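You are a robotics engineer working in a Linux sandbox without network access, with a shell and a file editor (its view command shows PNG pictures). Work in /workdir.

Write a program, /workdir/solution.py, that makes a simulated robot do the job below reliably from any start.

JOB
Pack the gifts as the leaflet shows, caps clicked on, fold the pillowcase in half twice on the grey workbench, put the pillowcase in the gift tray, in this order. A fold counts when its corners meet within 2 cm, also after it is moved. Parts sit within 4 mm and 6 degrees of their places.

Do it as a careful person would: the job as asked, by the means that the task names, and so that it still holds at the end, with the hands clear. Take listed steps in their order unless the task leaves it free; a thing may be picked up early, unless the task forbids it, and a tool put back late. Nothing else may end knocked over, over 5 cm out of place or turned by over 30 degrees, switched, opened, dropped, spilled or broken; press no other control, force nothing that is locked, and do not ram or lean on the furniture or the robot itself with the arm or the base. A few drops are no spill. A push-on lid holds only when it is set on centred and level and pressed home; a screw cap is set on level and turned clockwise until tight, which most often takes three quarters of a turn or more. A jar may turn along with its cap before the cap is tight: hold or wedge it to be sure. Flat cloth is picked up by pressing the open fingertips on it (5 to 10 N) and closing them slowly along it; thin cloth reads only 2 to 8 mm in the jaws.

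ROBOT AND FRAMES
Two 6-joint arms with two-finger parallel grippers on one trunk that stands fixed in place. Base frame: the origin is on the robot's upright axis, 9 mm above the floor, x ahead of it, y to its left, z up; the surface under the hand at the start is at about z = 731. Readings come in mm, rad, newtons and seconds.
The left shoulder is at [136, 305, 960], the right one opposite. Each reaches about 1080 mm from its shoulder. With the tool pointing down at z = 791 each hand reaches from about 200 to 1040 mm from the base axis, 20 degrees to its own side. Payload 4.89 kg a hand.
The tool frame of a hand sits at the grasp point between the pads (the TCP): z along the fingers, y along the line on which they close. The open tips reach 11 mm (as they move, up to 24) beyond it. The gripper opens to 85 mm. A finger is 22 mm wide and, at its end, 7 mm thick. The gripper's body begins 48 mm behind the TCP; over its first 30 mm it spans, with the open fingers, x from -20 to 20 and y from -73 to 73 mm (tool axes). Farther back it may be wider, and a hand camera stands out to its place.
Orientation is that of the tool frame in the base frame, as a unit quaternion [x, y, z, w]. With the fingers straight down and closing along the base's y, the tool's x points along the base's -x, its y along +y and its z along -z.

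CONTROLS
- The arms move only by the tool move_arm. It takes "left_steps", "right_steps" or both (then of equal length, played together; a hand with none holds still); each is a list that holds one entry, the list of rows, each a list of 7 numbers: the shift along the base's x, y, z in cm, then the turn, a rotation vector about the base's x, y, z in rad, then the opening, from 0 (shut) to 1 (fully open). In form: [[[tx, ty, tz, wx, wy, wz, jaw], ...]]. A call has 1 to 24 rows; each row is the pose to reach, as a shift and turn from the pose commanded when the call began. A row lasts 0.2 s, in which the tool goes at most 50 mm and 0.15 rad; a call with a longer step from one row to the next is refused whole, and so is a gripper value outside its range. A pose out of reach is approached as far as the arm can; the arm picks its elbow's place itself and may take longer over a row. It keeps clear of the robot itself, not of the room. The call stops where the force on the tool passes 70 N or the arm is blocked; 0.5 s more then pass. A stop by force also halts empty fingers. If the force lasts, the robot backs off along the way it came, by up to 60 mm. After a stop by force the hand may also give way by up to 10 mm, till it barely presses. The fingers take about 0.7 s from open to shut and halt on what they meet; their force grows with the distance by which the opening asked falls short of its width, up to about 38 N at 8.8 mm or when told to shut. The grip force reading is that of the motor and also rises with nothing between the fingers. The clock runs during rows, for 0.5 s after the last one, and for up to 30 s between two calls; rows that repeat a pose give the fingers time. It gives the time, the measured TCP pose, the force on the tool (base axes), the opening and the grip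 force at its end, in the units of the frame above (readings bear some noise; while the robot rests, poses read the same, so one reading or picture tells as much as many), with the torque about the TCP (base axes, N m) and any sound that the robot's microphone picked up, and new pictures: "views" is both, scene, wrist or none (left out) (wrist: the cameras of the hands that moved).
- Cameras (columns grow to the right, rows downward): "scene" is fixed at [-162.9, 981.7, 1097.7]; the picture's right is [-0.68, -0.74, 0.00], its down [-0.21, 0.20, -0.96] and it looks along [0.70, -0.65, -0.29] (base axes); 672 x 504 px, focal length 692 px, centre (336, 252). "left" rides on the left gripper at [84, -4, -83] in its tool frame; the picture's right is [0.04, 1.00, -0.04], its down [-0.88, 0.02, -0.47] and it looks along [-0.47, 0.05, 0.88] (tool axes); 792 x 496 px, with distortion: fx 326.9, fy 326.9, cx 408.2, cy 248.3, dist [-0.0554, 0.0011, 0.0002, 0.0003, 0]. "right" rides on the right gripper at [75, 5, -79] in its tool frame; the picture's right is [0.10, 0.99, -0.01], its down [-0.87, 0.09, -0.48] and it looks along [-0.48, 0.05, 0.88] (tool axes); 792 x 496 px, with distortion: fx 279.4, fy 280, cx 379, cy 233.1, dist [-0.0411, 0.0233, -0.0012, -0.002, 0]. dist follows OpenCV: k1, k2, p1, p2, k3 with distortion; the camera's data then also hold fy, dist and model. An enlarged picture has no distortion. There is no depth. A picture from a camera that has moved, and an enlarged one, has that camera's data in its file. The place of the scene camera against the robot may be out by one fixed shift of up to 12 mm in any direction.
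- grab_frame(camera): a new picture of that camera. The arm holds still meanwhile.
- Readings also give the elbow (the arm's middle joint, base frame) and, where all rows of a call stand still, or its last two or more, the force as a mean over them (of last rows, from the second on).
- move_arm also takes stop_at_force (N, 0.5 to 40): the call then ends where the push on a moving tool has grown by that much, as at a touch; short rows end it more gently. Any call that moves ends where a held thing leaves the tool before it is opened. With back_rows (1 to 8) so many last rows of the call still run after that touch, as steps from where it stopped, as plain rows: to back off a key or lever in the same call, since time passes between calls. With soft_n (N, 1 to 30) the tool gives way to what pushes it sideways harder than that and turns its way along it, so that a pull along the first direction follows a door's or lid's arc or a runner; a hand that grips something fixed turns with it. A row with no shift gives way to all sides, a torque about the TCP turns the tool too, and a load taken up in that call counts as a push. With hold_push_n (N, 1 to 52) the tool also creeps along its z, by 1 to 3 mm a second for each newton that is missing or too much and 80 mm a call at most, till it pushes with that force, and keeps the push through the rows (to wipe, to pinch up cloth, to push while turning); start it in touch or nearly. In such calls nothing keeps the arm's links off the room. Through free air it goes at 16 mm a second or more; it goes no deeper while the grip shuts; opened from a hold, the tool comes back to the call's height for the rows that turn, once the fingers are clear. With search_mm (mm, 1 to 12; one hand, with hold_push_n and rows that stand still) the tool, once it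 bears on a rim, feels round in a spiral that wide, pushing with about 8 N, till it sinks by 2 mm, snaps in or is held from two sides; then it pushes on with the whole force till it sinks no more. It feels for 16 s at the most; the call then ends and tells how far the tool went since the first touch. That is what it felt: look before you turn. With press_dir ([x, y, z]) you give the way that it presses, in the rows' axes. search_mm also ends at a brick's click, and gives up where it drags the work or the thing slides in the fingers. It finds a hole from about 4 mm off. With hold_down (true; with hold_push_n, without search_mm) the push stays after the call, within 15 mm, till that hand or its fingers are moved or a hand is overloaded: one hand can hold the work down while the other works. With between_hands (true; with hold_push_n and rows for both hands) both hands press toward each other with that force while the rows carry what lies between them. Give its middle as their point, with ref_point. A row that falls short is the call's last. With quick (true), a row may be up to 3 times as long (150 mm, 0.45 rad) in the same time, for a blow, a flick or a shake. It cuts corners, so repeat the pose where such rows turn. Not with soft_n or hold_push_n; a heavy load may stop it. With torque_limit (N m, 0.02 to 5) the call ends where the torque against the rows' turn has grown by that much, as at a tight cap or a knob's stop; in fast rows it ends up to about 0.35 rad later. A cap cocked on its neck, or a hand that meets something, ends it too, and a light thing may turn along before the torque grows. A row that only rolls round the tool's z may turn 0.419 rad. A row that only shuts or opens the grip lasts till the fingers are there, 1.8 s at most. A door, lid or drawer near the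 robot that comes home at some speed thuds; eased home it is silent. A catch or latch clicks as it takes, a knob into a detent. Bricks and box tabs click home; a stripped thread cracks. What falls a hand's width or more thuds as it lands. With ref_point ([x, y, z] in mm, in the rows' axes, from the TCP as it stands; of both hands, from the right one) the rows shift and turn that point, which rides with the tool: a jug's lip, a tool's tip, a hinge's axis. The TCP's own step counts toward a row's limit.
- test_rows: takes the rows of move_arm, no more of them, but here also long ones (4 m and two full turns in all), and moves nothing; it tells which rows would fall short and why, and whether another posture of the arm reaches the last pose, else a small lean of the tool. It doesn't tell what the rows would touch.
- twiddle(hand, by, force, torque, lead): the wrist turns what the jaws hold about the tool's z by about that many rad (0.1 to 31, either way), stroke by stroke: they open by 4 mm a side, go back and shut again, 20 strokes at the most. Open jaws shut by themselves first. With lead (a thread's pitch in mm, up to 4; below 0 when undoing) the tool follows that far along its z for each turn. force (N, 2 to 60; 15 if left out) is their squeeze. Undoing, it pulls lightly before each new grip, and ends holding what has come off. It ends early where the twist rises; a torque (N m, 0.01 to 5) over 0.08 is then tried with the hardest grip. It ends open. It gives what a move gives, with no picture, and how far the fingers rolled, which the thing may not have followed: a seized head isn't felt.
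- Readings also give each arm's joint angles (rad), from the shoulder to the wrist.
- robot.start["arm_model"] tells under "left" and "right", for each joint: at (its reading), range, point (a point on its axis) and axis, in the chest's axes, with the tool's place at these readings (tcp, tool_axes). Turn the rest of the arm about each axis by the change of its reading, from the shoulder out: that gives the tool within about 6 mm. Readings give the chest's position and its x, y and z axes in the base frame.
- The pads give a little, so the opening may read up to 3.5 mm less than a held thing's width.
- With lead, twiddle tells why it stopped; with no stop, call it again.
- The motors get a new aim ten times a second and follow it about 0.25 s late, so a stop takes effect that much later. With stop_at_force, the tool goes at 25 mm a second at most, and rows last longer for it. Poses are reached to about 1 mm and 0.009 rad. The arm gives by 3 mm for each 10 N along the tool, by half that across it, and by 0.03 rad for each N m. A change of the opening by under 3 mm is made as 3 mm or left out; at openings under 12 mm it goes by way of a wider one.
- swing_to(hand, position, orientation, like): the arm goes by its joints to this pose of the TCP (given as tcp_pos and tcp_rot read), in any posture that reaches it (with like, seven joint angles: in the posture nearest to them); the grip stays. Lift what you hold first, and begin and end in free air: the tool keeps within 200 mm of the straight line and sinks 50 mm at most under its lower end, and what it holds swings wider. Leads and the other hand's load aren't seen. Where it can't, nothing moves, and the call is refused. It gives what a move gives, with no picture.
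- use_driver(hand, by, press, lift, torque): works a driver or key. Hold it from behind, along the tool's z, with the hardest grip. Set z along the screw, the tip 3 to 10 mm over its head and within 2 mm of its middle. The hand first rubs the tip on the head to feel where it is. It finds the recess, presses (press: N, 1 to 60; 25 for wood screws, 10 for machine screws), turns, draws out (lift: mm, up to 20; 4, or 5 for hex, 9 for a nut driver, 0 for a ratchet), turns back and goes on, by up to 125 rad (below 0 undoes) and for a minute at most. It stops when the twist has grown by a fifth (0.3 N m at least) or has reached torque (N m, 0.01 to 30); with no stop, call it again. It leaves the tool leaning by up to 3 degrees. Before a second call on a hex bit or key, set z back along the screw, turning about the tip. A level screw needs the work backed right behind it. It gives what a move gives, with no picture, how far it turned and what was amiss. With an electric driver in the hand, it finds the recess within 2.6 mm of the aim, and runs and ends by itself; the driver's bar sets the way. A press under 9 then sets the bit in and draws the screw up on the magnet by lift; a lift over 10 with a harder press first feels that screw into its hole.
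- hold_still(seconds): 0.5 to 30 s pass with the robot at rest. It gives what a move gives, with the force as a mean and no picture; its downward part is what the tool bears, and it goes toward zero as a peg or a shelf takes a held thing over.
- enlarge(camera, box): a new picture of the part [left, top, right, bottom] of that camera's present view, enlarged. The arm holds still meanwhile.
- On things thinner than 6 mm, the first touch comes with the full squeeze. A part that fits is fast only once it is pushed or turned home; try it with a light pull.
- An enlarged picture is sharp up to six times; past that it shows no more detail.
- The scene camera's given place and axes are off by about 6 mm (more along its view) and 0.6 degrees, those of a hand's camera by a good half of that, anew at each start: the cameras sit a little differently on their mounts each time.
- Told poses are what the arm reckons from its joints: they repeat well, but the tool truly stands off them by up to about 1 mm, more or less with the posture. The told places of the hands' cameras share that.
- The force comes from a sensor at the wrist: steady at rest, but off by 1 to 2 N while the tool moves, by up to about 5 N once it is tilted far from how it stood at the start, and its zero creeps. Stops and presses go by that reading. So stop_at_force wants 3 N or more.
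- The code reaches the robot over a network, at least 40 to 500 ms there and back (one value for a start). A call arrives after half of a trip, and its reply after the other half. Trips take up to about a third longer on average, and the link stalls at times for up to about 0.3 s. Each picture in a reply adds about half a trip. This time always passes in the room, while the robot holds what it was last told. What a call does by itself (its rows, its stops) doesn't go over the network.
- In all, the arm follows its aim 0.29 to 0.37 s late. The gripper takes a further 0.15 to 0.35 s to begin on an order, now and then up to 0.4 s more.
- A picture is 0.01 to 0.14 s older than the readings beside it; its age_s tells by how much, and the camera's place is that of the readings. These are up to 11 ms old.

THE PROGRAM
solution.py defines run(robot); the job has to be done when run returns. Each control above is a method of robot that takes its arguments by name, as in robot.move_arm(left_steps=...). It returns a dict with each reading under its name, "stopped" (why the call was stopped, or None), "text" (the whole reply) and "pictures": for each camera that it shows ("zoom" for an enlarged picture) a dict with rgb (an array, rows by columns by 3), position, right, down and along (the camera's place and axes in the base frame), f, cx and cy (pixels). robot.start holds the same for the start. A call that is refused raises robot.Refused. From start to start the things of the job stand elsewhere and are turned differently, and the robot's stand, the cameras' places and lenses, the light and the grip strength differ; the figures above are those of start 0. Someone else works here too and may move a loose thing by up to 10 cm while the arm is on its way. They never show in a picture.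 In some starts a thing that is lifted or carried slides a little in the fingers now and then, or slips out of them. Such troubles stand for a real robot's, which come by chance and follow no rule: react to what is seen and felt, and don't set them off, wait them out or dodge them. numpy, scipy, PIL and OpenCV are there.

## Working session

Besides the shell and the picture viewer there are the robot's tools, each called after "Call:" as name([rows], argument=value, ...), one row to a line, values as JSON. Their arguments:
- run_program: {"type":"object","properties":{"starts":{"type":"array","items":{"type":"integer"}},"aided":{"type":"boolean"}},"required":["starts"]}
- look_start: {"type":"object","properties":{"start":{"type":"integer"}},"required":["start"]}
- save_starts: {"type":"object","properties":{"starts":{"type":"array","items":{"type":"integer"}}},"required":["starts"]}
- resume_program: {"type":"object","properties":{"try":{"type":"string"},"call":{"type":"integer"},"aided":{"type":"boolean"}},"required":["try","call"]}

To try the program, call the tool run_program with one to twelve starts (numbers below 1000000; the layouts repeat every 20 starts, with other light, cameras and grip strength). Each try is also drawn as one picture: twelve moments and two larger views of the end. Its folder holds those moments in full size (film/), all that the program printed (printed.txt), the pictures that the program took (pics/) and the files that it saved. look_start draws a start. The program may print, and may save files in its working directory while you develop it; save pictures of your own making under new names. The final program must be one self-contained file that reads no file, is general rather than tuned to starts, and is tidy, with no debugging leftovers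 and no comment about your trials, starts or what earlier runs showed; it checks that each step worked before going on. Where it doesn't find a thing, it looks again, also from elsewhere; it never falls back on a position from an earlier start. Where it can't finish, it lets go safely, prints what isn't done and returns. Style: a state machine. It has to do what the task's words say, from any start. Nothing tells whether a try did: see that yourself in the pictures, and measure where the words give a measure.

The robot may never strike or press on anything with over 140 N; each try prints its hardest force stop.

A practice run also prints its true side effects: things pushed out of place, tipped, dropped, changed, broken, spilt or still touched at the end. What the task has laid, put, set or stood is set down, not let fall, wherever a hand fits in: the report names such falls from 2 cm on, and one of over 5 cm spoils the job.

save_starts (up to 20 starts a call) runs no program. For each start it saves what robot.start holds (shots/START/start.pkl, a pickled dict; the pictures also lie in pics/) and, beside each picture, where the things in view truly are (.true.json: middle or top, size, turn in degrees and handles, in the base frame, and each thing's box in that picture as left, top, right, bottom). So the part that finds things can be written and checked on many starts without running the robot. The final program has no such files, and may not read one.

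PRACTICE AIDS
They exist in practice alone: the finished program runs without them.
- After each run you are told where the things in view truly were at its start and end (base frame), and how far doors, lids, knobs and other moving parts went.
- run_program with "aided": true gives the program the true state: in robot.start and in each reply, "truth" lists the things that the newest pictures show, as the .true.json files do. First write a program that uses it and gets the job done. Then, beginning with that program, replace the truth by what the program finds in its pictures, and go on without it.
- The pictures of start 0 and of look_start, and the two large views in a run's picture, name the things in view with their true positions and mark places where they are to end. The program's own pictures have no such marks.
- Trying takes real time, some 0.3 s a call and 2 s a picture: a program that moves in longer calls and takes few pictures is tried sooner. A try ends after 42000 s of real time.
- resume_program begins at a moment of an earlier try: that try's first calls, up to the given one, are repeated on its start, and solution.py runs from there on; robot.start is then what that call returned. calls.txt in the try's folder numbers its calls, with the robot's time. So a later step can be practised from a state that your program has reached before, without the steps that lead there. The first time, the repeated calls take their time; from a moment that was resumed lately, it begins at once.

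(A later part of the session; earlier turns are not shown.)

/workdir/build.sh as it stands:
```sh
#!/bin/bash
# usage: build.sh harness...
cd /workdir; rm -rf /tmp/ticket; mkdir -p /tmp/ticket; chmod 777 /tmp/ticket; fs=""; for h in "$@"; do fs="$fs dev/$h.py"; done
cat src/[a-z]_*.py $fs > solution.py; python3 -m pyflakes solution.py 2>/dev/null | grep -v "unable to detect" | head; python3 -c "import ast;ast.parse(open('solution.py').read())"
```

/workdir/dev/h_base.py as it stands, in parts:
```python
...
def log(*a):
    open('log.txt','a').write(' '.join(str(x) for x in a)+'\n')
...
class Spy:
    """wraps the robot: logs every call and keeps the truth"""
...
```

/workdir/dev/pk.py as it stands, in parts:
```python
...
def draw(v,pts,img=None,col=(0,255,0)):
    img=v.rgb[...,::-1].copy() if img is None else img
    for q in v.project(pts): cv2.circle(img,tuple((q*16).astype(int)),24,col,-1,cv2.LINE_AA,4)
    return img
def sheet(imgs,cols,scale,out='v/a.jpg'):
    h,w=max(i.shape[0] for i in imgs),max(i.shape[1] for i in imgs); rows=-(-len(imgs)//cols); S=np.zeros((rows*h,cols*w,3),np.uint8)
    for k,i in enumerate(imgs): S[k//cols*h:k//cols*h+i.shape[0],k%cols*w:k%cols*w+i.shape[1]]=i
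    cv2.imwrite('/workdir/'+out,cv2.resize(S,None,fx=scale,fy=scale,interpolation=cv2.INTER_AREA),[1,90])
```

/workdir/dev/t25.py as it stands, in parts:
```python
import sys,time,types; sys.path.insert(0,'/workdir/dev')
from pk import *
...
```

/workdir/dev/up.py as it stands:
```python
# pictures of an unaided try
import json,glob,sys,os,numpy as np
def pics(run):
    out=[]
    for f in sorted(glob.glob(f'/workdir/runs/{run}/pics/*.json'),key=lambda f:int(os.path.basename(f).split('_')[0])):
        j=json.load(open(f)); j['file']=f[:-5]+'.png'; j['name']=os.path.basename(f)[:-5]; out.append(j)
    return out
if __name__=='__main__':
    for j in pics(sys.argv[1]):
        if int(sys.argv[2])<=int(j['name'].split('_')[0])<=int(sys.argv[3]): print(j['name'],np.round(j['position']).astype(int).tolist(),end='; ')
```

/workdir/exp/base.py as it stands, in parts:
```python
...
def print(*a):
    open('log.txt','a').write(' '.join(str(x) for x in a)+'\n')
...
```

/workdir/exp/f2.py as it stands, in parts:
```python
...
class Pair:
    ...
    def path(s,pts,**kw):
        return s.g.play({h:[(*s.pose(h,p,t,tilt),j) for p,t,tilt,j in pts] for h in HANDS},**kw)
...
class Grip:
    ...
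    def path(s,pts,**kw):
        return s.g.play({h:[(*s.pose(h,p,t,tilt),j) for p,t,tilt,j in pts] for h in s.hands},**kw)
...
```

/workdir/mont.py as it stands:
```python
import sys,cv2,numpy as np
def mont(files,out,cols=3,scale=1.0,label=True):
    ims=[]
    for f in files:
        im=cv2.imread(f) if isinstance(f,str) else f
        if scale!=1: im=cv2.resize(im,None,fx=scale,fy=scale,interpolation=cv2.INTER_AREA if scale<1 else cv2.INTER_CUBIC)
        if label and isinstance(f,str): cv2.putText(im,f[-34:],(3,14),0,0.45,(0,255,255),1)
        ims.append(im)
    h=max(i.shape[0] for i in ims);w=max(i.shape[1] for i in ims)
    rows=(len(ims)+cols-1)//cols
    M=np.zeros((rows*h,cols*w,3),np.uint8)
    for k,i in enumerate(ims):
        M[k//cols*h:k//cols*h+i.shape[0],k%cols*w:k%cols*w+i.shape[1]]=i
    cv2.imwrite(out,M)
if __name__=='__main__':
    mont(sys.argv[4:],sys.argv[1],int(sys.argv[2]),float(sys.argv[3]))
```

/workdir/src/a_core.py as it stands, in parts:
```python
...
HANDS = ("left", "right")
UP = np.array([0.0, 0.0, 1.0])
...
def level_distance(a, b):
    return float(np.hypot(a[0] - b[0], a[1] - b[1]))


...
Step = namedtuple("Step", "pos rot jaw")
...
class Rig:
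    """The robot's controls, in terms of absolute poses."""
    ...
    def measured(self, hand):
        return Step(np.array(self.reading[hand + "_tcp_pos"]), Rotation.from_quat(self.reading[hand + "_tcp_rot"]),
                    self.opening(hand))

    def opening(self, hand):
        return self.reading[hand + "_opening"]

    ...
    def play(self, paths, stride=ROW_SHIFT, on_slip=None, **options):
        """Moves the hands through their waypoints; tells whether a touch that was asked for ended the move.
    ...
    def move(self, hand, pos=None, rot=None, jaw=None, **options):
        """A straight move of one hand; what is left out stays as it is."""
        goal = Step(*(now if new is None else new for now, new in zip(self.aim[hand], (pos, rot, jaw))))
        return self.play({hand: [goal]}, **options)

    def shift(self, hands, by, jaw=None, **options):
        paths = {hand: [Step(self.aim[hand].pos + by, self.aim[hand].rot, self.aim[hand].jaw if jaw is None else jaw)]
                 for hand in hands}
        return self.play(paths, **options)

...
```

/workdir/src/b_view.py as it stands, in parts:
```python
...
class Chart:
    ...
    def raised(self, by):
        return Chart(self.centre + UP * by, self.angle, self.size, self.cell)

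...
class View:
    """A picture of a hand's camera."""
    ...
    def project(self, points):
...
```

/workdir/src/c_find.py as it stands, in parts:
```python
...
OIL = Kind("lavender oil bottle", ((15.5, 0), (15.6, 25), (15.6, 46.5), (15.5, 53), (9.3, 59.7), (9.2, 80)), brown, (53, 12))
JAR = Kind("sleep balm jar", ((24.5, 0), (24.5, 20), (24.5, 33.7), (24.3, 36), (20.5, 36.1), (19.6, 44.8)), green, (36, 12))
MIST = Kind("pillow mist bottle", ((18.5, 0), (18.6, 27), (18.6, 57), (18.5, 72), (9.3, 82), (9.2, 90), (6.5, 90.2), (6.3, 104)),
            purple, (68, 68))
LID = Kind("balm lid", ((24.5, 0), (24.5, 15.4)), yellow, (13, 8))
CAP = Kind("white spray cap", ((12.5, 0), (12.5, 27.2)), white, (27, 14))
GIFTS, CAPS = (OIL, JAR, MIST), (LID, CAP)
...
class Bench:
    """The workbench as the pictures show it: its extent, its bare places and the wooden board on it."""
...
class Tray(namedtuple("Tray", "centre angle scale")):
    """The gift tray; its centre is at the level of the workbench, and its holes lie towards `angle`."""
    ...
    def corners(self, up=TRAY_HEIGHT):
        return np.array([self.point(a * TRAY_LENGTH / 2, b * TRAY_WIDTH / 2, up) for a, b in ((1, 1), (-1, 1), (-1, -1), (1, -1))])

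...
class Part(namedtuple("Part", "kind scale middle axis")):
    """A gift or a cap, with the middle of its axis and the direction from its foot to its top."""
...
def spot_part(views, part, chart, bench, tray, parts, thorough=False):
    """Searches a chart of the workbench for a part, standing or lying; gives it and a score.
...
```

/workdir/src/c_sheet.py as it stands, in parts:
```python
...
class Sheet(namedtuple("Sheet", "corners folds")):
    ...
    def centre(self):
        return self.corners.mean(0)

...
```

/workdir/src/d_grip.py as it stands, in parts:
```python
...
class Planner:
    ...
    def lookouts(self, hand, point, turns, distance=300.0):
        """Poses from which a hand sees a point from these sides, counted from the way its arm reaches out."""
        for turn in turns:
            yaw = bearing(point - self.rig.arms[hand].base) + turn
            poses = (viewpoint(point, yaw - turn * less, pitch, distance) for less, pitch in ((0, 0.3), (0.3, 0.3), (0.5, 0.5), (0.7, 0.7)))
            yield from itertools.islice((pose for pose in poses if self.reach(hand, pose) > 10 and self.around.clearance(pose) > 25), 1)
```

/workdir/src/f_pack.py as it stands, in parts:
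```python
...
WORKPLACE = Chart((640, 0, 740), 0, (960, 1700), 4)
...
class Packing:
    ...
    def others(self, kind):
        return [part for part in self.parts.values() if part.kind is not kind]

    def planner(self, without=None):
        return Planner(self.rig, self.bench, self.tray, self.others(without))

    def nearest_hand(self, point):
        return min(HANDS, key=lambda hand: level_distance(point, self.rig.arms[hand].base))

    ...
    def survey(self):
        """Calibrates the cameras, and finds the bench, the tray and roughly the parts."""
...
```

View /workdir/v/a.jpg

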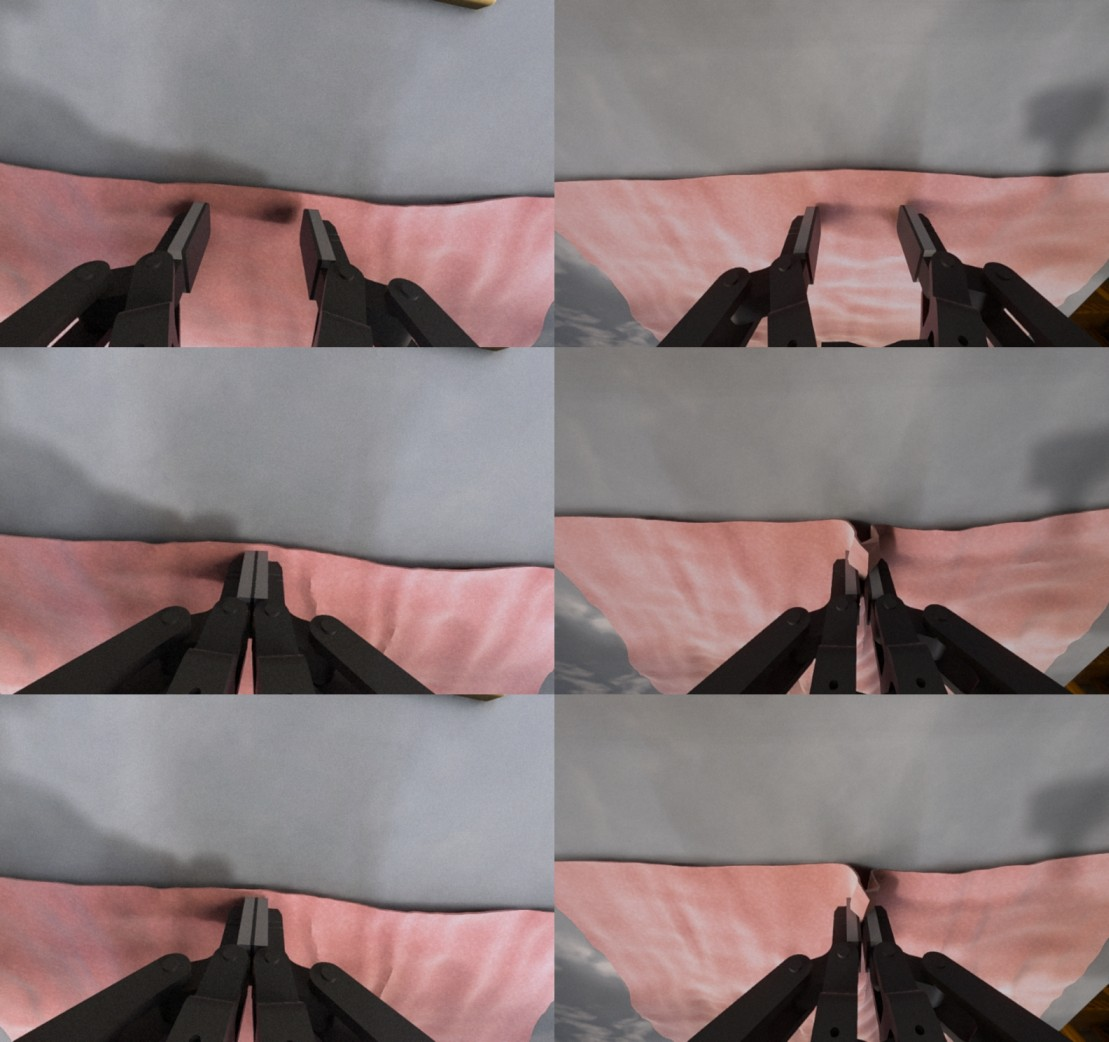

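```bash
cd /workdir; cat > dev/h_g1.py <<'E'
TRIES=[(8,48,0,0),(10,48,0,0),(13,48,0,0),(8,56,0,0),(8,64,0,0),(12,64,0,0)]
def run(robot):
    s=Spy(robot); rig=Rig(s); log('start',[(rig.measured(h).pos) for h in HANDS],[robot.start[h+'_contact_force'] for h in HANDS])
    for h in HANDS: rig.aim[h]=rig.aim[h]._replace(jaw=48.0)
    home=rig.aim['left']
    rig.play({hand: [rig.aim[hand]] * 5 + [rig.aim[hand]._replace(jaw=0.0)] for hand in HANDS}, hold_push_n=8)
    rig.shift(HANDS, UP * 7)
    for push,o,dx,dy in TRIES:
        log('TRY',push,o,dx,dy)
        rig.move('left',home.pos+(dx,dy,0),jaw=o); rig.move('left')
        rig.play({'left': [rig.aim['left']] * 5 + [rig.aim['left']._replace(jaw=0.0)]}, hold_push_n=push)
        rig.shift(['left'], UP * 7)
        if rig.opening('left')>1: break
    for h in HANDS: s.grab_frame(camera=h)
    log(s.corners())
E
./build.sh h_base h_g1
```

```text
(no output)
```

Call:
resume_program(try="063_start6008", call=288, aided=true)

```text
start 6008: the program ran to its end; ended at 790 s after 12 calls; force stops 0; side effects: gt case is still touched; picture: runs/065_start6008/film.png
truly, at the start (base frame, mm): pillow mist bottle middle [598.0, 461.0, 810.0], turned 132.0 degrees; sleep balm jar middle [416.0, 514.0, 777.0], turned -55.0 degrees; lavender oil bottle middle [451.0, 429.0, 798.0], turned -88.0 degrees; white spray cap middle [553.0, 418.0, 772.0], turned -125.0 degrees; balm lid middle [656.0, 378.0, 766.0], turned 75.0 degrees; pillowcase middle [612.0, 130.0, 750.0], its own corners [[399.0, 278.0, 750.0], [412.0, -23.0, 750.0], [815.0, -11.0, 752.0], [802.0, 290.0, 750.0]], 100% lying open; grey workbench top [787.0, 110.0, 750.0], turned -87.0 degrees; gift tray top [570.0, -237.0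, 753.0], turned -87.0 degrees; small gift board middle [560.0, 448.0, 754.0], turned -95.0 degrees
truly, at the end (base frame, mm): pillow mist bottle middle [733.0, -155.0, 805.0], turned 87.0 degrees; sleep balm jar middle [738.0, -228.0, 776.0], turned -34.0 degrees; lavender oil bottle middle [740.0, -300.0, 793.0], turned -88.0 degrees; white spray cap middle [733.0, -155.0, 850.0], turned -143.0 degrees; balm lid middle [738.0, -228.0, 798.0], turned 105.0 degrees; pillowcase middle [612.0, 130.0, 752.0], its own corners [[420.0, 280.0, 751.0], [431.0, -22.0, 750.0], [798.0, -11.0, 753.0], [781.0, 290.0, 751.0]], 94% lying open; grey workbench top [787.0, 110.0, 750.0], turned -87.0 degrees; gift tray top [570.0, -237.0, 753.0], turned -87.0 degrees; small gift board middle [560.0, 448.0, 754.0], turned -95.0 degrees; gift tray middle [610.0, -235.0, 769.0], turned -87.0 degrees; gift set leaflet middle [1027.0, -101.0, 891.0], turned -85.0 degrees; welder parts board middle [737.0, 107.0, 387.0], turned -87.0 degrees
```

```bash
cd /workdir; cat runs/065_start6008/log.txt | cut -c1-200; grep -l "raise a pleat" runs/*/printed.txt
```

```text
start [array([604.4, 262.8, 782.8]), array([612.8,   6.1, 782.3])] [[0.1, -0.3, 1.5], [1.1, 0.3, 0.7]]
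  [1] t=770.1 real=16 {'hold_push_n': 8} l:[603.9, 263.0, 774.5] F[-2.2, 0.0, 8.7] T[0.08, -0.04, -0.01] o0.0 g18.5 r:[612.6, 6.7, 775.2] F[-0.1, -0.8, 8.6] T[-0.04, 0.25, -0.02] o3.6 g2.6  
  [2] t=772.2 real=21  l:[603.8, 262.8, 778.6] F[-0.1, -0.8, 1.5] T[0.11, -0.01, -0.01] o0.0 g18.7 r:[612.6, 6.0, 778.3] F[1.1, 0.0, 0.6] T[-0.03, 0.16, -0.02] o2.5 g22.5  
TRY 8 48 0 0
  [3] t=774.2 real=28  l:[605.1, 262.5, 783.2] F[0.0, -0.1, 1.1] T[0.03, 0.01, -0.01] o48.2 g0.0  
  [4] t=775.5 real=32  l:[605.1, 262.5, 783.2] F[0.2, -0.4, 1.2] T[0.07, 0.05, -0.01] o48.2 g0.0  
  [5] t=778.9 real=44 {'hold_push_n': 8} l:[605.3, 262.9, 774.9] F[-0.9, -0.2, 5.5] T[0.07, 0.01, 0.02] o0.0 g17.6  
  [6] t=780.3 real=49  l:[605.1, 262.9, 780.1] F[-0.7, -0.1, 1.4] T[0.02, -0.1, -0.01] o0.0 g18.3  
TRY 10 48 0 0
  [7] t=782.4 real=56  l:[604.3, 263.1, 783.1] F[0.1, -0.2, 1.4] T[0.04, 0.01, -0.02] o48.2 g0.1  
  [8] t=783.7 real=60  l:[604.3, 263.1, 783.1] F[-0.3, 0.0, 1.2] T[0.01, -0.05, -0.01] o48.2 g0.1  
  [9] t=787.1 real=71 {'hold_push_n': 10} l:[604.5, 263.0, 774.8] F[-0.1, -0.5, 8.5] T[0.0, -0.05, 0.02] o2.5 g23.0  
  [10] t=788.5 real=76  l:[603.4, 263.4, 777.7] F[0.0, -0.4, 0.5] T[0.03, -0.01, 0.0] o2.5 g23.0  
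[[420. 280. 751.]
 [431. -22. 750.]
 [798. -11. 753.]
 [781. 290. 751.]]
runs/063_start6008/printed.txt
```

```bash
cd /workdir; python3 - <<'E'
import glob,re
rows=[]
for f in sorted(glob.glob('runs/0[45]*/log.txt')+glob.glob('runs/06[0-2]*/log.txt')):
    L=[l for l in open(f) if l.startswith('  [') and ' l:' in l and ' r:' in l]
    for a,b,c in zip(L,L[1:],L[2:]):
        if "'hold_push_n': 8}" in b:
            F=lambda l:[float(x.split(',')[2]) for x in re.findall(r'F\[([^\]]*)\]',l)]
            o=re.findall(r' o([\d.]+)',c); t=re.search(r't=([\d.]+)',a).group(1)
            rows.append((f[5:-8],t,F(a),F(b),o))
import numpy as np
B=np.array([r[2] for r in rows]); T=np.array([float(r[1]) for r in rows]); print(len(rows),B[T>400].mean(0),B[T>400].std(0),B[T>400].max(0),B[T>400].min(0),(T>400).sum(),B[T<400].std(0))
for r in rows:
    if min(map(float,r[4]))<1 or max(r[2])>1.4: print(r)
E
```

```text
152 [0.30625 0.16875] [0.33628253 0.48181785] [0.8 1. ] [-0.4 -0.7] 16 [0.41638622 0.44040067]
('040_start4', '9.5', [2.0, 0.2], [6.5, 7.6], ['0.0', '2.3'])
('041_start19', '11.4', [-0.4, 1.5], [5.4, 8.9], ['3.0', '2.2'])
('044_start4', '9.7', [0.8, 0.7], [8.0, 6.9], ['0.0', '2.0'])
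('046_start4', '9.7', [1.2, 0.9], [7.8, 7.1], ['0.0', '2.0'])
('048_start4', '9.7', [1.4, 0.7], [8.1, 6.7], ['0.0', '2.3'])
('048_start4', '21.9', [1.4, 0.2], [8.2, 8.8], ['0.0', '2.3'])
```

```bash
cd /workdir; python3 - <<'E'
import sys; sys.path.insert(0,'dev')
from pk import *
R='runs/063_start6000/pics/'
sheet([cv2.imread(R+n+'.png') for n in ('377_left','380_left','383_left','386_left','394_right','030_left')],2,0.85)
E
```

```text
(no output)
```

View /workdir/v/a.jpg

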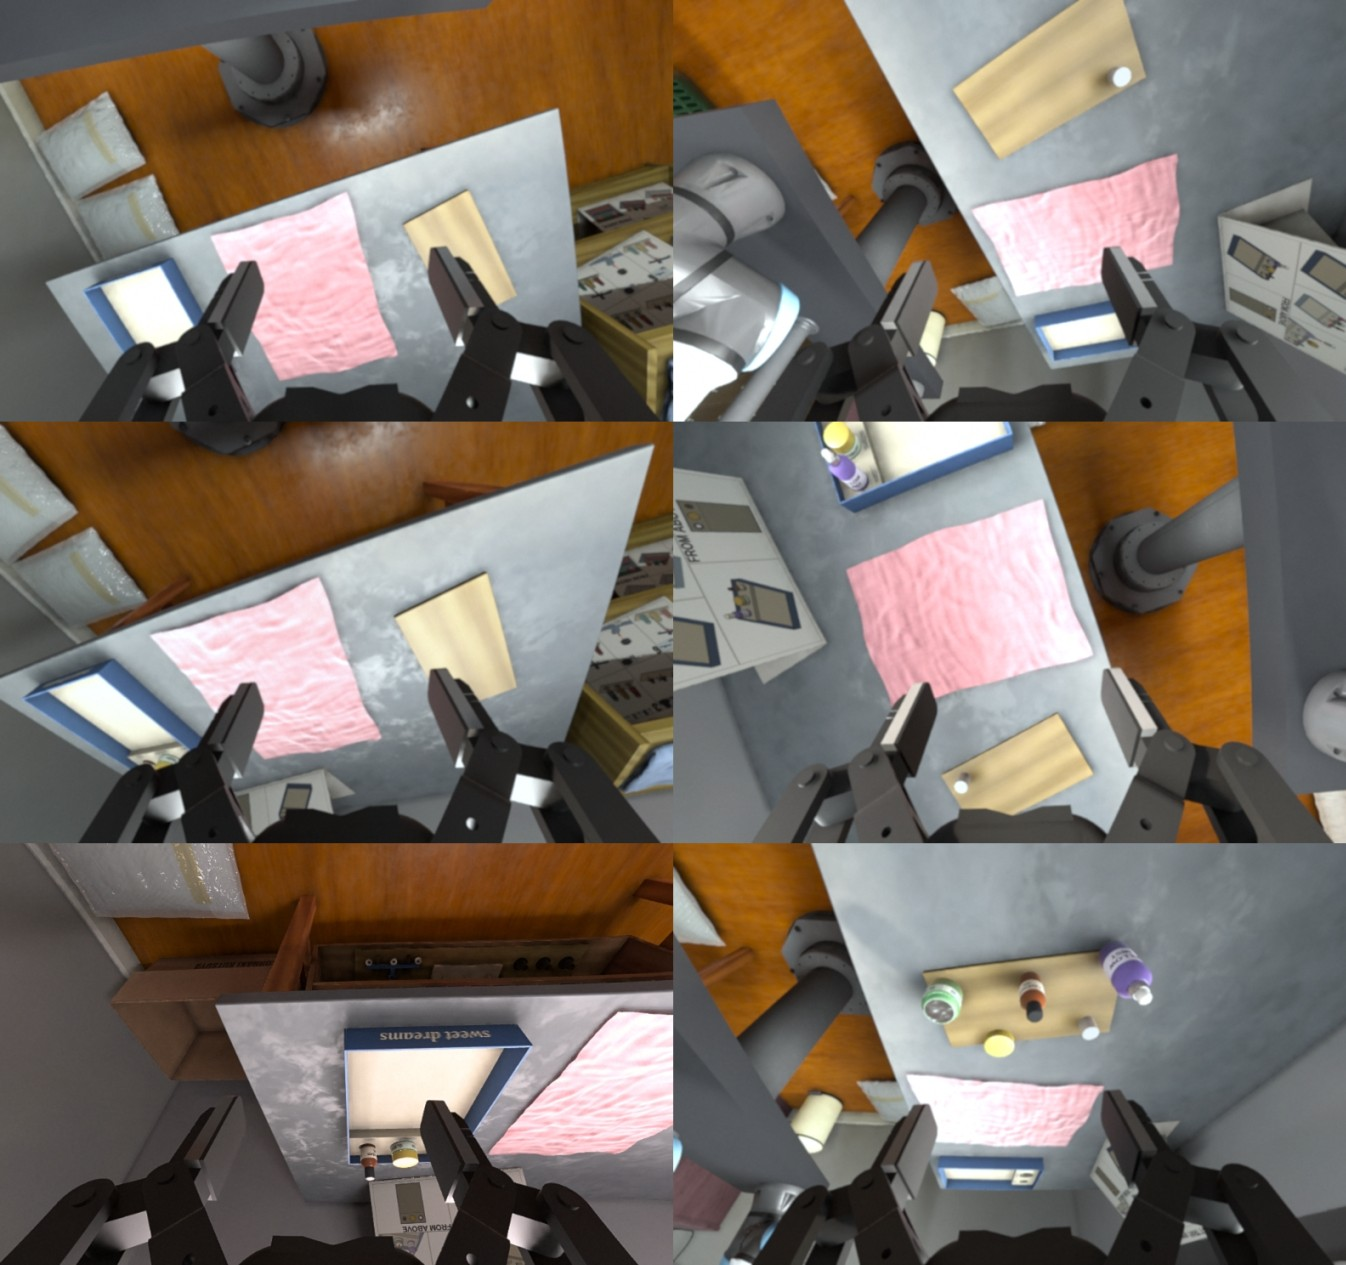

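Call:
save_starts(starts=[5000,5001,5002,5003,5004,5005,5006,5007,5012,5014,5016,5018,6000,6001,6008,6009,6010,6011,6013,6015])

```text
shots/5000: start.pkl, pics/000_scene.true.json, pics/000_right.true.json, pics/000_left.true.json
shots/5001: start.pkl, pics/000_scene.true.json, pics/000_right.true.json, pics/000_left.true.json
shots/5002: start.pkl, pics/000_scene.true.json, pics/000_right.true.json, pics/000_left.true.json
shots/5003: start.pkl, pics/000_scene.true.json, pics/000_right.true.json, pics/000_left.true.json
shots/5004: start.pkl, pics/000_scene.true.json, pics/000_right.true.json, pics/000_left.true.json
shots/5005: start.pkl, pics/000_scene.true.json, pics/000_right.true.json, pics/000_left.true.json
shots/5006: start.pkl, pics/000_scene.true.json, pics/000_right.true.json, pics/000_left.true.json
shots/5007: start.pkl, pics/000_scene.true.json, pics/000_right.true.json, pics/000_left.true.json
shots/5012: start.pkl, pics/000_scene.true.json, pics/000_right.true.json, pics/000_left.true.json
shots/5014: start.pkl, pics/000_scene.true.json, pics/000_right.true.json, pics/000_left.true.json
shots/5016: start.pkl, pics/000_scene.true.json, pics/000_right.true.json, pics/000_left.true.json
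shots/5018: start.pkl, pics/000_scene.true.json, pics/000_right.true.json, pics/000_left.true.json
shots/6000: start.pkl, pics/000_scene.true.json, pics/000_right.true.json, pics/000_left.true.json
shots/6001: start.pkl, pics/000_scene.true.json, pics/000_right.true.json, pics/000_left.true.json
shots/6008: start.pkl, pics/000_scene.true.json, pics/000_right.true.json, pics/000_left.true.json
shots/6009: start.pkl, pics/000_scene.true.json, pics/000_right.true.json, pics/000_left.true.json
shots/6010: start.pkl, pics/000_scene.true.json, pics/000_right.true.json, pics/000_left.true.json
shots/6011: start.pkl, pics/000_scene.true.json, pics/000_right.true.json, pics/000_left.true.json
shots/6013: start.pkl, pics/000_scene.true.json, pics/000_right.true.json, pics/000_left.true.json
shots/6015: start.pkl, pics/000_scene.true.json, pics/000_right.true.json, pics/000_left.true.json
```

Call:
save_starts(starts=[6017,6019,3000,3001,3002,3003])

```text
shots/6017: start.pkl, pics/000_scene.true.json, pics/000_right.true.json, pics/000_left.true.json
shots/6019: start.pkl, pics/000_scene.true.json, pics/000_right.true.json, pics/000_left.true.json
shots/3000: start.pkl, pics/000_scene.true.json, pics/000_right.true.json, pics/000_left.true.json
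shots/3001: start.pkl, pics/000_scene.true.json, pics/000_right.true.json, pics/000_left.true.json
shots/3002: start.pkl, pics/000_scene.true.json, pics/000_right.true.json, pics/000_left.true.json
shots/3003: start.pkl, pics/000_scene.true.json, pics/000_right.true.json, pics/000_left.true.json
```

```bash
cd /workdir; nproc; ls shots/6000 shots/6000/pics; head -c 500 shots/6000/pics/000_scene.true.json; echo; cat runs/063_start6000/pics/002_left.json; echo; sed -n 1,193p src/d_grip.py
```

```text
2
shots/6000:
pics
start.pkl

shots/6000/pics:
000_left.json
000_left.png
000_left.true.json
000_right.json
000_right.png
000_right.true.json
000_scene.json
000_scene.png
000_scene.true.json
{"time_s": 0.0, "things": [{"name": "pillow mist bottle", "centre": [691.0, 629.0, 791.0], "size": [37.0, 37.0, 104.0], "yaw": -49.0, "tilt": 0, "foot_top_z": [739.0, 843.0], "box": [268, 182, 280, 212]}, {"name": "sleep balm jar", "centre": [500.0, 508.0, 761.0], "size": [49.0, 49.0, 45.0], "yaw": 4.0, "tilt": 0, "foot_top_z": [739.0, 784.0], "box": [204, 210, 221, 228]}, {"name": "lavender oil bottle", "centre": [606.0, 560.0, 779.0], "size": [31.0, 31.0, 80.0], "yaw": 139.0, "tilt": 0, "foot_
{"position": [370.3, 306.1, 1201.9], "right": [0.1019, 0.9937, -0.0456], "down": [0.9641, -0.0873, 0.2504], "along": [0.2448, -0.0695, -0.9671], "f": 288.1, "cx": 395.5, "cy": 246.7, "fy": 287.4, "dist": [-0.0514, 0.0062, 0.0002, 0.0009, 0], "model": "radial", "age_s": 0.035}


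# ---------------------------------------------------------------- planning grips

# The fingers lie at `slant` to the part's axis, and their tips pass its point at `height` by `reach`.
Grip = namedtuple("Grip", "slant height reach")
Hold = namedtuple("Hold", "score pose")
Transfer = namedtuple("Transfer", "score hand take put target")
CRUISE = 175.0                  # at this height an empty hand passes over all the gifts
ROOMY = 14.0                    # more clearance than this is no better


def hand_boxes(opening):
    """Boxes (low corner, high corner) round one half of the hand and its camera, in the tool frame."""
    inner, tip = opening / 2, tip_reach(opening)
    return np.array([((-11, inner, tip - 38), (11, inner + 8, tip)),
                     ((-15, inner, tip - 60), (15, inner + 24, tip - 32)),
                     ((-20, -10, -78), (20, max(inner + 31, 64), -48)),
                     ((-42, -10, -290), (42, 45, -72)),
                     ((30, -10, -125), (112, 35, -56))])


class Surroundings:
    """What a hand has to keep clear of, as a cloud of points."""

    def __init__(self, bench, tray, parts):
        self.level = tray.centre[2]
        insert = [tray.point(along, left, INSERT_TOP - 6) for along in range(90, 165, 12) for left in range(-108, 109, 12)]
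        leaflet = [tray.point(TRAY_LENGTH / 2 + 45 + up / 3, left, up) for up in range(0, 300, 30) for left in range(-250, 640, 30)]
        self.low = np.concatenate([tray.rim(36)[0], insert, bench.board[::3] - UP * 6, *(part.surface() for part in parts)])
        self.points = np.r_[self.low, leaflet]

    def gap(self, pose):
        """Between a hand and the things on the bench."""
        points = self.points[np.linalg.norm(self.points - pose.pos, axis=1) < 330]
        local = pose.rot.inv().apply(np.r_[points, [pose.pos - UP * 330]] - pose.pos)
        local[:, 1] = abs(local[:, 1])
        boxes = hand_boxes(pose.jaw)
        out = np.maximum(boxes[:, :1] - local, local - boxes[:, 1:])
        return np.min(np.linalg.norm(np.maximum(out, 0), axis=-1) + np.minimum(out.max(-1), 0))

    def clearance(self, pose):
        """The same, with the bench itself."""
        x, y, z = pose.rot.inv().apply(-UP)
        lowest = pose.pos[2] - (hand_boxes(pose.jaw) * (x, abs(y), z)).max(1).sum(1).max()
        return min(self.gap(pose), lowest - self.level + 8)

    def wrist_clearance(self, posture):
        starts, ends, radii = (column[2:5] for column in posture.links)
        points = self.points[::3]
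        lowest = np.min(np.minimum(starts[:, 2], ends[:, 2]) - radii)
        return min(capsule_gap((starts, ends, radii), (points, points, 0.0)), lowest - self.level)

    def highest_between(self, start, end, width=110.0):
        """The height of the tallest thing near the way from one place to another."""
        way, offsets = (end - start)[:2], (self.low - start)[:, :2]
        share = np.clip(offsets @ way / max(way @ way, 1.0), 0, 1)
        near = np.linalg.norm(offsets - share[:, None] * way, axis=1) < width
        return self.low[near, 2].max(initial=self.level + BOARD)


def grip_poses(part, grip, jaw):
    """The poses from which a hand can hold a part with this grip."""
    across = unit(np.cross(part.axis, UP)) if np.sin(part.tilt) > 0.01 else heading(0)
    for spin in np.linspace(0, 2 * np.pi, 24 if abs(part.axis[2]) > 0.7 else 2, endpoint=False):
        y = Rotation.from_rotvec(part.axis * spin).apply(across)
        z = Rotation.from_rotvec(y * grip.slant).apply(-part.axis)
        if z[2] < -0.4:
            yield Step(part.at(grip.height) + z * (grip.reach - tip_reach(2 * part.radius)),
                       Rotation.from_matrix(np.c_[np.cross(y, z), y, z]), jaw)


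def way_back(pose, part, gap):
    """The shift along the fingers that takes their tips to a gap above a part."""
    down = pose.rot.apply(UP)
    return down * ((part.highest + gap + 11 * np.hypot(*down[:2]) - pose.pos[2]) / down[2] - TIP)


def grip_from_above(part, seated=False):
    """A grip along the axis, as deep as the palm allows; for a seated gift the tips stay above its hole."""
    sunk = (INSERT_TOP - TRAY_FLOOR) * part.scale if seated and part.kind in GIFTS else 0.0
    return Grip(0.0, max(part.height - 62, sunk + 4), 0.0)


def grip_aslant(part, slant):
    """A grip whose tips stay off the bench, or off cloth on it, both with the part lying and with it on end."""
    height, cos, sin = 0.42 * part.height, abs(np.cos(slant)), abs(np.sin(slant))
    lying, on_end = (part.radius - 4.5 - 11 * cos) / sin, (height - 2.5 - 11 * sin) / cos if cos > 0.1 else np.inf
    return Grip(slant, height, min(12.0, lying, on_end))


class Planner:
    """Chooses hands, grips and places for the gifts and caps."""

    def __init__(self, rig, bench, tray, parts):
        self.rig, self.bench, self.tray = rig, bench, tray
        self.around = Surroundings(bench, tray, parts)

    def rest(self, hand):
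        """Where an idle hand waits."""
        return Step(np.array([380.0, 540.0 if hand == "left" else -540.0, self.around.level + 300]), pointing_down(0), FULL_OPEN)

    def reach(self, hand, pose):
        """The margin that the arm has at a pose, with the other hand at rest."""
        margin = self.rig.margin({**{idle: self.rest(idle) for idle in HANDS}, hand: pose}, gap=60)
        return margin if margin < 0 else min(margin, self.around.wrist_clearance(self.rig.arms[hand].posture(*pose[:2])) - 10)

    def hold(self, hand, part, grip, gapes=(22, 12), near=None):
        """The roomiest way for a hand to take or leave a part, of equals the least turned from `near`; bad ones score below 0."""
        best = Hold(-np.inf, None)
        for gape in gapes:
            for pose in grip_poses(part, grip, 2 * part.radius + gape):
                cost = (pose.rot * (near or self.rig.aim[hand]).rot.inv()).magnitude() / 2 + (gapes[0] - gape) / 5
                raised = pose._replace(pos=at_height(pose.pos, self.around.level + CRUISE + 30))
                if ROOMY - cost > best.score and self.rig.spare_reach(hand, raised) > 0:
                    score = min(self.around.clearance(pose), ROOMY) - cost
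                    if score > best.score and (reach := min(self.reach(hand, pose), self.reach(hand, raised))) > 0:
                        best = max(best, Hold(min(score, reach / 2), pose), key=lambda hold: hold.score)
        return best

    def transfer(self, part, grips, targets, gapes=(22, 12)):
        """The best way to bring a part to one of the targets, each of which comes with a score of its own."""
        best = Transfer(-np.inf, None, None, None, None)
        for hand, grip in itertools.product(HANDS, grips):
            take = self.hold(hand, part, grip)
            for merit, target in targets:
                if min(take.score, merit) > best.score + 1:
                    put = self.hold(hand, target, grip, gapes, take.pose)
                    if min(take.score, merit, put.score) > best.score + 1:
                        best = Transfer(min(take.score, merit, put.score), hand, take.pose, put.pose, target)
        return best

    def bare_spots(self, room, count):
        """Bare places of the bench, some way apart; the roomier and the nearer to both arms, the earlier."""
        points = self.bench.chart.points()[::2, ::2].reshape(-1, 3)
        bare = self.bench.bare_round(points)
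        points, bare = points[bare > room], bare[bare > room]
        points[:, 2] = self.around.level
        bare = np.minimum(bare, cKDTree(self.around.points[:, :2]).query(points[:, :2])[0])
        far = np.array([np.linalg.norm((points - arm.base)[:, :2], axis=1) for arm in self.rig.arms.values()])
        inside = np.array([self.bench.inside(point) for point in points])
        merit = np.minimum(bare - room, 20) - np.maximum(far - 780, 0).sum(0) / 5 + np.minimum(inside, 200) / 3
        spots = []
        usable = (bare > room) & (inside > 90)
        for point in points[usable][np.argsort(-merit[usable])]:
            if all(level_distance(point, spot) > 70 for spot in spots):
                spots.append(point)
            if len(spots) == count:
                break
        return spots

    def seating(self, part, seat):
        """Straight from where the part stands to its seat."""
        return self.transfer(part, [grip_from_above(part, seated=True)], [(ROOMY, seat)], (8,))

    def raising(self, part, targets):
        """Takes a lying part aslant and stands it up."""
        return self.transfer(part, [grip_aslant(part, slant) for slant in np.radians([45, -45, 35, -35, 55, -55])], targets)

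    def next_move(self, part, seat):
        """The transfer that brings a part to its seat, or else a stage nearer to it."""
        if part.tilt < 0.1 and (direct := self.seating(part, seat)).score > 4:
            return direct
        stands = [part.resting(spot) for spot in self.bare_spots(part.radius + 8, 8)]
        stands = [(max(self.seating(stand, seat).score, 3), stand) for stand in stands]
        if part.standing:
            grip = grip_from_above(part, self.tray.covers(part.middle))
            grips = [grip._replace(slant=slant) for slant in ((0.0, part.tilt, -part.tilt) if part.tilt > 0.3 else (0.0,))]
            return self.transfer(part, grips, [(score, stand) for score, stand in stands if score > 4])
        if (raising := self.raising(part, stands)).score > 2:
            return raising
        beds = [part.resting(spot, heading(angle)) for spot in self.bare_spots(part.height / 2 + 12, 6)
                for angle in np.arange(8) * np.pi / 4]
        slants = np.radians([90, -90] if part.tilt < 0.75 * np.pi else [135, -135, 145, -145])
        return self.transfer(part, [grip_aslant(part, slant) for slant in slants],
                             [(self.raising(bed, stands).score, bed) for bed in beds])

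    def putting_away(self, hand, held):
        """Stands a part that a hand already holds (given in its tool frame) on a bare place."""
        grip = Grip(np.arctan2(held.axis[0], -held.axis[2]), -held.at(0) @ held.axis, tip_reach(2 * held.radius))
        stands = [held.resting(spot) for spot in self.bare_spots(held.radius + 8, 8)]
        holds = [(self.hold(hand, stand, grip), stand) for stand in stands]
        if not any(hold.pose for hold, _ in holds):
            raise Trouble(f"there is no room to set the {held.kind.name} down")
        hold, stand = max(holds, key=lambda pair: pair[0].score)
        return Transfer(hold.score, hand, None, hold.pose, stand)

    def lookouts(self, hand, point, turns, distance=300.0):
        """Poses from which a hand sees a point from these sides, counted from the way its arm reaches out."""
        for turn in turns:
            yaw = bearing(point - self.rig.arms[hand].base) + turn
            poses = (viewpoint(point, yaw - turn * less, pitch, distance) for less, pitch in ((0, 0.3), (0.3, 0.3), (0.5, 0.5), (0.7, 0.7)))
            yield from itertools.islice((pose for pose in poses if self.reach(hand, pose) > 10 and self.around.clearance(pose) > 25), 1)
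```

```bash
cd /workdir; cat > dev/sv.py <<'E'
# replays the survey of an unaided try from its pictures
import sys,json,os,time
sys.path.insert(0,'/workdir/dev')
from pk import *
from up import pics
class Fake: pass
def truth(start):
    T={}
    for f in glob.glob(f'/workdir/shots/{start}/pics/*.true.json'):
        for t in json.load(open(f))['things']:
            if 'centre' in t: T[t['name']]=np.array(t['centre'])
    return T
class Replay(Job):
    def __init__(s,run):
        start=run.split('start')[1]; r=Fake(); r.start=pickle.load(open(f'/workdir/shots/{start}/start.pkl','rb')); super().__init__(r)
        s.P=pics(run); s.T=truth(start); s.i=0; s.run=run; s.groups=[]
    def mk(s,j,hand):
        v0,p0=s.eyes.first[hand]; p=dict(j); p['rgb']=cv2.imread(j['file'])[...,::-1]
        plain=j if 'zoom' not in j['name'] else s.P[s.P.index(j)-1]
        turn=Rotation.from_matrix(np.array([plain['right'],plain['down'],plain['along']]).T@v0.told_axes)
        return View(p,Step(np.array(j['position'])+turn.apply(p0.pos-v0.told_position),turn*p0.rot,85.0),s.eyes.cameras[hand])
    def take(s):
        j=s.P[s.i]; s.i+=1
        if 'zoom' not in j['name']: s.hand=j['name'].split('_')[1]
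        return s.mk(j,s.hand)
    def look_over_bench(s):
        s.groups.append([s.take() for _ in range(8)]); return list(s.groups[-1])
    def look_round(s,point,radius=None,distance=300.,turns=(-1.3,0,1.3)):
        W,C=[],[]
        for _ in s.planner().lookouts(s.nearest_hand(point),point,turns,distance):
            W.append(s.take())
            if radius: C.append(s.take())
        s.groups.append(W); return W,C
    def load(s):
        f=f'/tmp/sv_{s.run}.pkl'
        if not os.path.exists(f):
            s.spot_parts=lambda *a:None; s.survey(); del s.spot_parts
            pickle.dump(({h:(c.mount,c.cast) for h,c in s.eyes.cameras.items()},tuple(s.tray),[len(g) for g in s.groups]),open(f,'wb'))
        else:
            cams,tray,n=pickle.load(open(f,'rb')); s.tray=Tray(*tray)
            for h,(m,c) in cams.items(): s.eyes.cameras[h].mount,s.eyes.cameras[h].cast=m,c
            s.look_over_bench(); s.groups.append([(s.take(),s.take())[0] for _ in range(n[1])]); s.groups.append([s.take() for _ in range(n[2])])
            s.bench=Bench(sum(s.groups,[]),WORKPLACE.raised(s.level-WORKPLACE.centre[2]))
        return s
RUNS=[os.path.basename(f) for f in sorted(glob.glob('/workdir/runs/059_*')+glob.glob('/workdir/runs/063_*'))]
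E
cat > dev/t26.py <<'E'
from sv import *
import pk
from multiprocessing import Pool
def one(run):
    cv2.setNumThreads(1)
    s=Replay(run).load(); V=s.groups[0]+s.groups[2]; out=[]; t=time.time()
    for kind in (MIST,JAR,OIL,LID,CAP):
        p,sc=spot_part(V,Part(kind,s.tray.scale,np.zeros(3),UP),s.bench.chart,s.bench,s.tray,s.others(kind))
        if sc>0: s.parts[kind]=p
        out.append('%.2f/%s'%(sc,'%.0f'%level_distance(p.middle,s.T[kind.name]) if p and kind.name in s.T else '-'))
    print(run,*out,'%.0fs'%(time.time()-t),flush=True)
Pool(2).map(one,sys.argv[1:] or RUNS,1)
E
cd dev; OMP_NUM_THREADS=1 timeout 570 python3 t26.py
```

```text
multiprocessing.pool.RemoteTraceback: 
"""
Traceback (most recent call last):
  File "/workdir/dev/t26.py", line 6, in one
    s=Replay(run).load(); V=s.groups[0]+s.groups[2]; out=[]; t=time.time()
  File "/workdir/dev/sv.py", line 37, in load
    s.spot_parts=lambda *a:None; s.survey(); del s.spot_parts
                                 ~~~~~~~~^^
  File "/workdir/src/f_pack.py", line 118, in survey
    views = self.look_over_bench()
  File "/workdir/dev/sv.py", line 27, in look_over_bench
    s.groups.append([s.take() for _ in range(8)]); return list(s.groups[-1])
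                     ~~~~~~^^
  File "/workdir/dev/sv.py", line 25, in take
    return s.mk(j,s.hand)
           ~~~~^^^^^^^^^^
  File "/workdir/dev/sv.py", line 18, in mk
    v0,p0=s.eyes.first[hand]; p=dict(j); p['rgb']=cv2.imread(j['file'])[...,::-1]
          ~~~~~~~~~~~~^^^^^^
KeyError: 'scene'
"""

The above exception was the direct cause of the following exception:

Traceback (most recent call last):
  File "/workdir/dev/t26.py", line 12, in <module>
    Pool(2).map(one,sys.argv[1:] or RUNS,1)
    ~~~~~~~~~~~^^^^^^^^^^^^^^^^^^^^^^^^^^^^
KeyError: 'scene'
```

```bash
cd /workdir/dev; sed -i "s/s.P=pics(run);/s.P=[j for j in pics(run) if not j['name'].startswith('000')];/" sv.py; OMP_NUM_THREADS=1 timeout 570 python3 t26.py 2>&1 | tail -30
```

```text
059_start5000 0.15/8 0.31/118 0.20/14 0.25/107 0.30/459 25s
059_start5001 0.40/2 0.61/1 0.60/1 0.82/1 0.75/1 31s
059_start5002 0.33/8 0.43/3 0.61/1 0.76/1 0.77/1 28s
059_start5003 0.31/6 0.63/0 0.47/1 0.80/1 0.83/0 32s
059_start5004 0.33/4 0.59/2 0.57/1 0.79/1 0.76/1 28s
059_start5005 0.35/4 0.58/1 0.47/2 0.84/1 0.73/2 31s
059_start5006 0.56/1 0.50/1 0.55/1 0.72/2 0.70/2 31s
059_start5007 0.56/1 0.52/2 0.39/4 0.71/2 0.74/1 33s
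059_start5012 0.61/1 0.61/1 0.58/1 0.76/1 0.70/1 33s
059_start5014 0.38/2 0.56/2 0.58/1 0.78/2 0.77/2 27s
059_start5016 0.34/1 0.51/1 0.32/5 0.21/26 0.55/2 32s
059_start5018 0.48/1 0.38/7 0.44/1 0.75/1 0.76/1 28s
063_start6000 0.11/40 0.44/1 0.19/10 0.72/1 0.21/429 27s
063_start6001 0.41/3 0.55/0 0.53/1 0.68/0 0.72/1 29s
063_start6008 0.40/3 0.38/3 0.43/3 0.68/2 0.77/2 29s
063_start6009 0.51/1 0.57/0 0.33/24 0.74/1 0.77/1 29s
063_start6010 0.29/5 0.52/1 0.52/1 0.79/1 0.69/1 29s
063_start6011 0.33/3 0.43/1 0.48/0 0.74/1 0.72/0 29s
063_start6013 0.29/5 0.64/1 0.62/1 0.77/1 0.29/8 24s
063_start6015 0.54/2 0.53/1 0.36/6 0.65/1 0.73/2 29s
063_start6017 0.26/38 0.56/1 0.58/0 0.69/0 0.80/1 26s
063_start6019 0.34/10 0.55/0 0.61/1 0.76/0 0.33/3 27s
```

```bash
cd /workdir/dev; cat > t27.py <<'E'
from sv import *
np.set_printoptions(precision=2)
for run in RUNS:
    cams,tray,n=pickle.load(open(f'/tmp/sv_{run}.pkl','rb')); print(run,*[(np.degrees(m[:3]),m[3:]) for m,c in cams.values()],n)
imgs=[]
for run in sys.argv[1:]:
    s=Replay(run).load()
    for v in [s.groups[0][2],s.groups[0][6]]+s.groups[2]:
        img=None
        for k in GIFTS+CAPS:
            img=draw(v,[s.T[k.name]],img)
        c=v.project(np.mean([s.T[k.name] for k in GIFTS+CAPS],0)); imgs.append(cv2.getRectSubPix(img,(330,330),tuple(map(float,c))))
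sheet(imgs,5,1)
E
python3 t27.py 059_start5000 063_start6000 059_start5016 | sed 's/array//g'
```

```text
059_start5000 (([-0.24, -0.  , -0.14]), ([ 1.09,  1.8 , -4.98])) (([-0.01, -0.23, -0.19]), ([-3.97,  1.58, -2.1 ])) [8, 3, 3]
059_start5001 (([ 0.05, -0.3 ,  0.04]), ([ 0.59, -3.26,  6.47])) (([-0.1 ,  0.06,  0.55]), ([-3.77, -1.8 ,  1.6 ])) [8, 3, 3]
059_start5002 (([ 0.3 , -0.02, -0.04]), ([-5.89, -2.4 ,  5.36])) (([-0.3 ,  0.25,  0.01]), ([ 0.7,  1.4, -0.7])) [8, 3, 2]
059_start5003 (([-0.06,  0.25, -0.07]), ([ 4.33, -1.1 , -2.83])) (([0.16, 0.05, 0.02]), ([ 1.61, -0.1 ,  1.61])) [8, 3, 3]
059_start5004 (([-0.1 ,  0.06, -0.03]), ([3.42, 0.79, 6.47])) (([ 0.25, -0.15,  0.19]), ([0.9 , 2.25, 0.71])) [8, 3, 3]
059_start5005 (([-0.27, -0.09,  0.03]), ([ 1.13, -2.92,  3.21])) (([-0.08,  0.08,  0.12]), ([-3.13,  3.36, -0.32])) [8, 3, 3]
059_start5006 (([0.22, 0.01, 0.22]), ([0.85, 0.84, 1.02])) (([-0.16, -0.22, -0.04]), ([-2.02, -0.02, -1.76])) [8, 3, 3]
059_start5007 (([ 0.12, -0.07,  0.03]), ([-0.31, -0.99, -0.06])) (([-0.22,  0.08,  0.02]), ([-2.01, -6.02,  5.66])) [8, 3, 3]
059_start5012 (([-0.12, -0.02,  0.17]), ([-0.02, -2.16,  3.89])) (([-0.11,  0.27,  0.21]), ([ 0.81, -2.75, -3.84])) [8, 3, 3]
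059_start5014 (([ 0.23,  0.05, -0.01]), ([-2.33, -2.32,  3.99])) (([-0.07, -0.17, -0.35]), ([-1.45, -2.32,  2.11])) [8, 3, 3]
059_start5016 (([-0.1 , -0.34, -0.19]), ([-2.46, -1.15,  2.05])) (([ 0.35,  0.06, -0.23]), ([-5.07, -3.58,  4.24])) [8, 3, 3]
059_start5018 (([ 0.4 , -0.11, -0.18]), ([-3.51,  0.79,  2.01])) (([ 0.28, -0.  ,  0.11]), ([-2.2 ,  1.77,  0.43])) [8, 3, 3]
063_start6000 (([ 0.01, -0.12,  0.12]), ([ 0.87, -2.31, -0.25])) (([-0.05,  0.1 , -0.29]), ([-0.72,  1.33,  1.06])) [8, 3, 3]
063_start6001 (([ 0.02, -0.08, -0.07]), ([ 0.55,  0.14, -5.94])) (([-0.1 , -0.26,  0.08]), ([-0.1 ,  0.75,  8.88])) [8, 3, 3]
063_start6008 (([ 0.26,  0.01, -0.14]), ([-3.29,  3.26,  1.32])) (([-0.11,  0.12,  0.02]), ([-5.55,  1.86,  7.07])) [8, 3, 3]
063_start6009 (([-0.22, -0.05,  0.09]), ([  1.31,  -0.57, -12.49])) (([-0.39, -0.16, -0.32]), ([-0.3 , -1.55,  0.48])) [8, 3, 3]
063_start6010 (([ 0.26, -0.12,  0.12]), ([-0.64, -2.16, -5.43])) (([-0.01, -0.1 ,  0.14]), ([-0.85,  3.26, -8.19])) [8, 3, 3]
063_start6011 (([ 0.4 ,  0.  , -0.22]), ([-1.29, -2.96,  2.65])) (([ 0.09, -0.03,  0.11]), ([1.27, 0.11, 2.22])) [8, 3, 3]
063_start6013 (([ 0.17, -0.22, -0.03]), ([-3.26, -1.53,  0.08])) (([-0.18, -0.18, -0.12]), ([-5.31, -3.5 , -1.84])) [8, 3, 2]
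063_start6015 (([-0.16,  0.09,  0.16]), ([-4.35, -1.33, -3.95])) (([0.04, 0.23, 0.01]), ([-0.96,  0.85, -0.45])) [8, 3, 3]
063_start6017 (([-0.02,  0.19,  0.19]), ([-2.21,  1.26, -6.14])) (([0.39, 0.09, 0.39]), ([ 0.02, -2.39,  0.59])) [8, 3, 2]
063_start6019 (([-0.1 , -0.12,  0.3 ]), ([-3.8 ,  3.59,  1.81])) (([-0.25,  0.27,  0.29]), ([-4.8 ,  2.61, -2.12])) [8, 3, 2]
```

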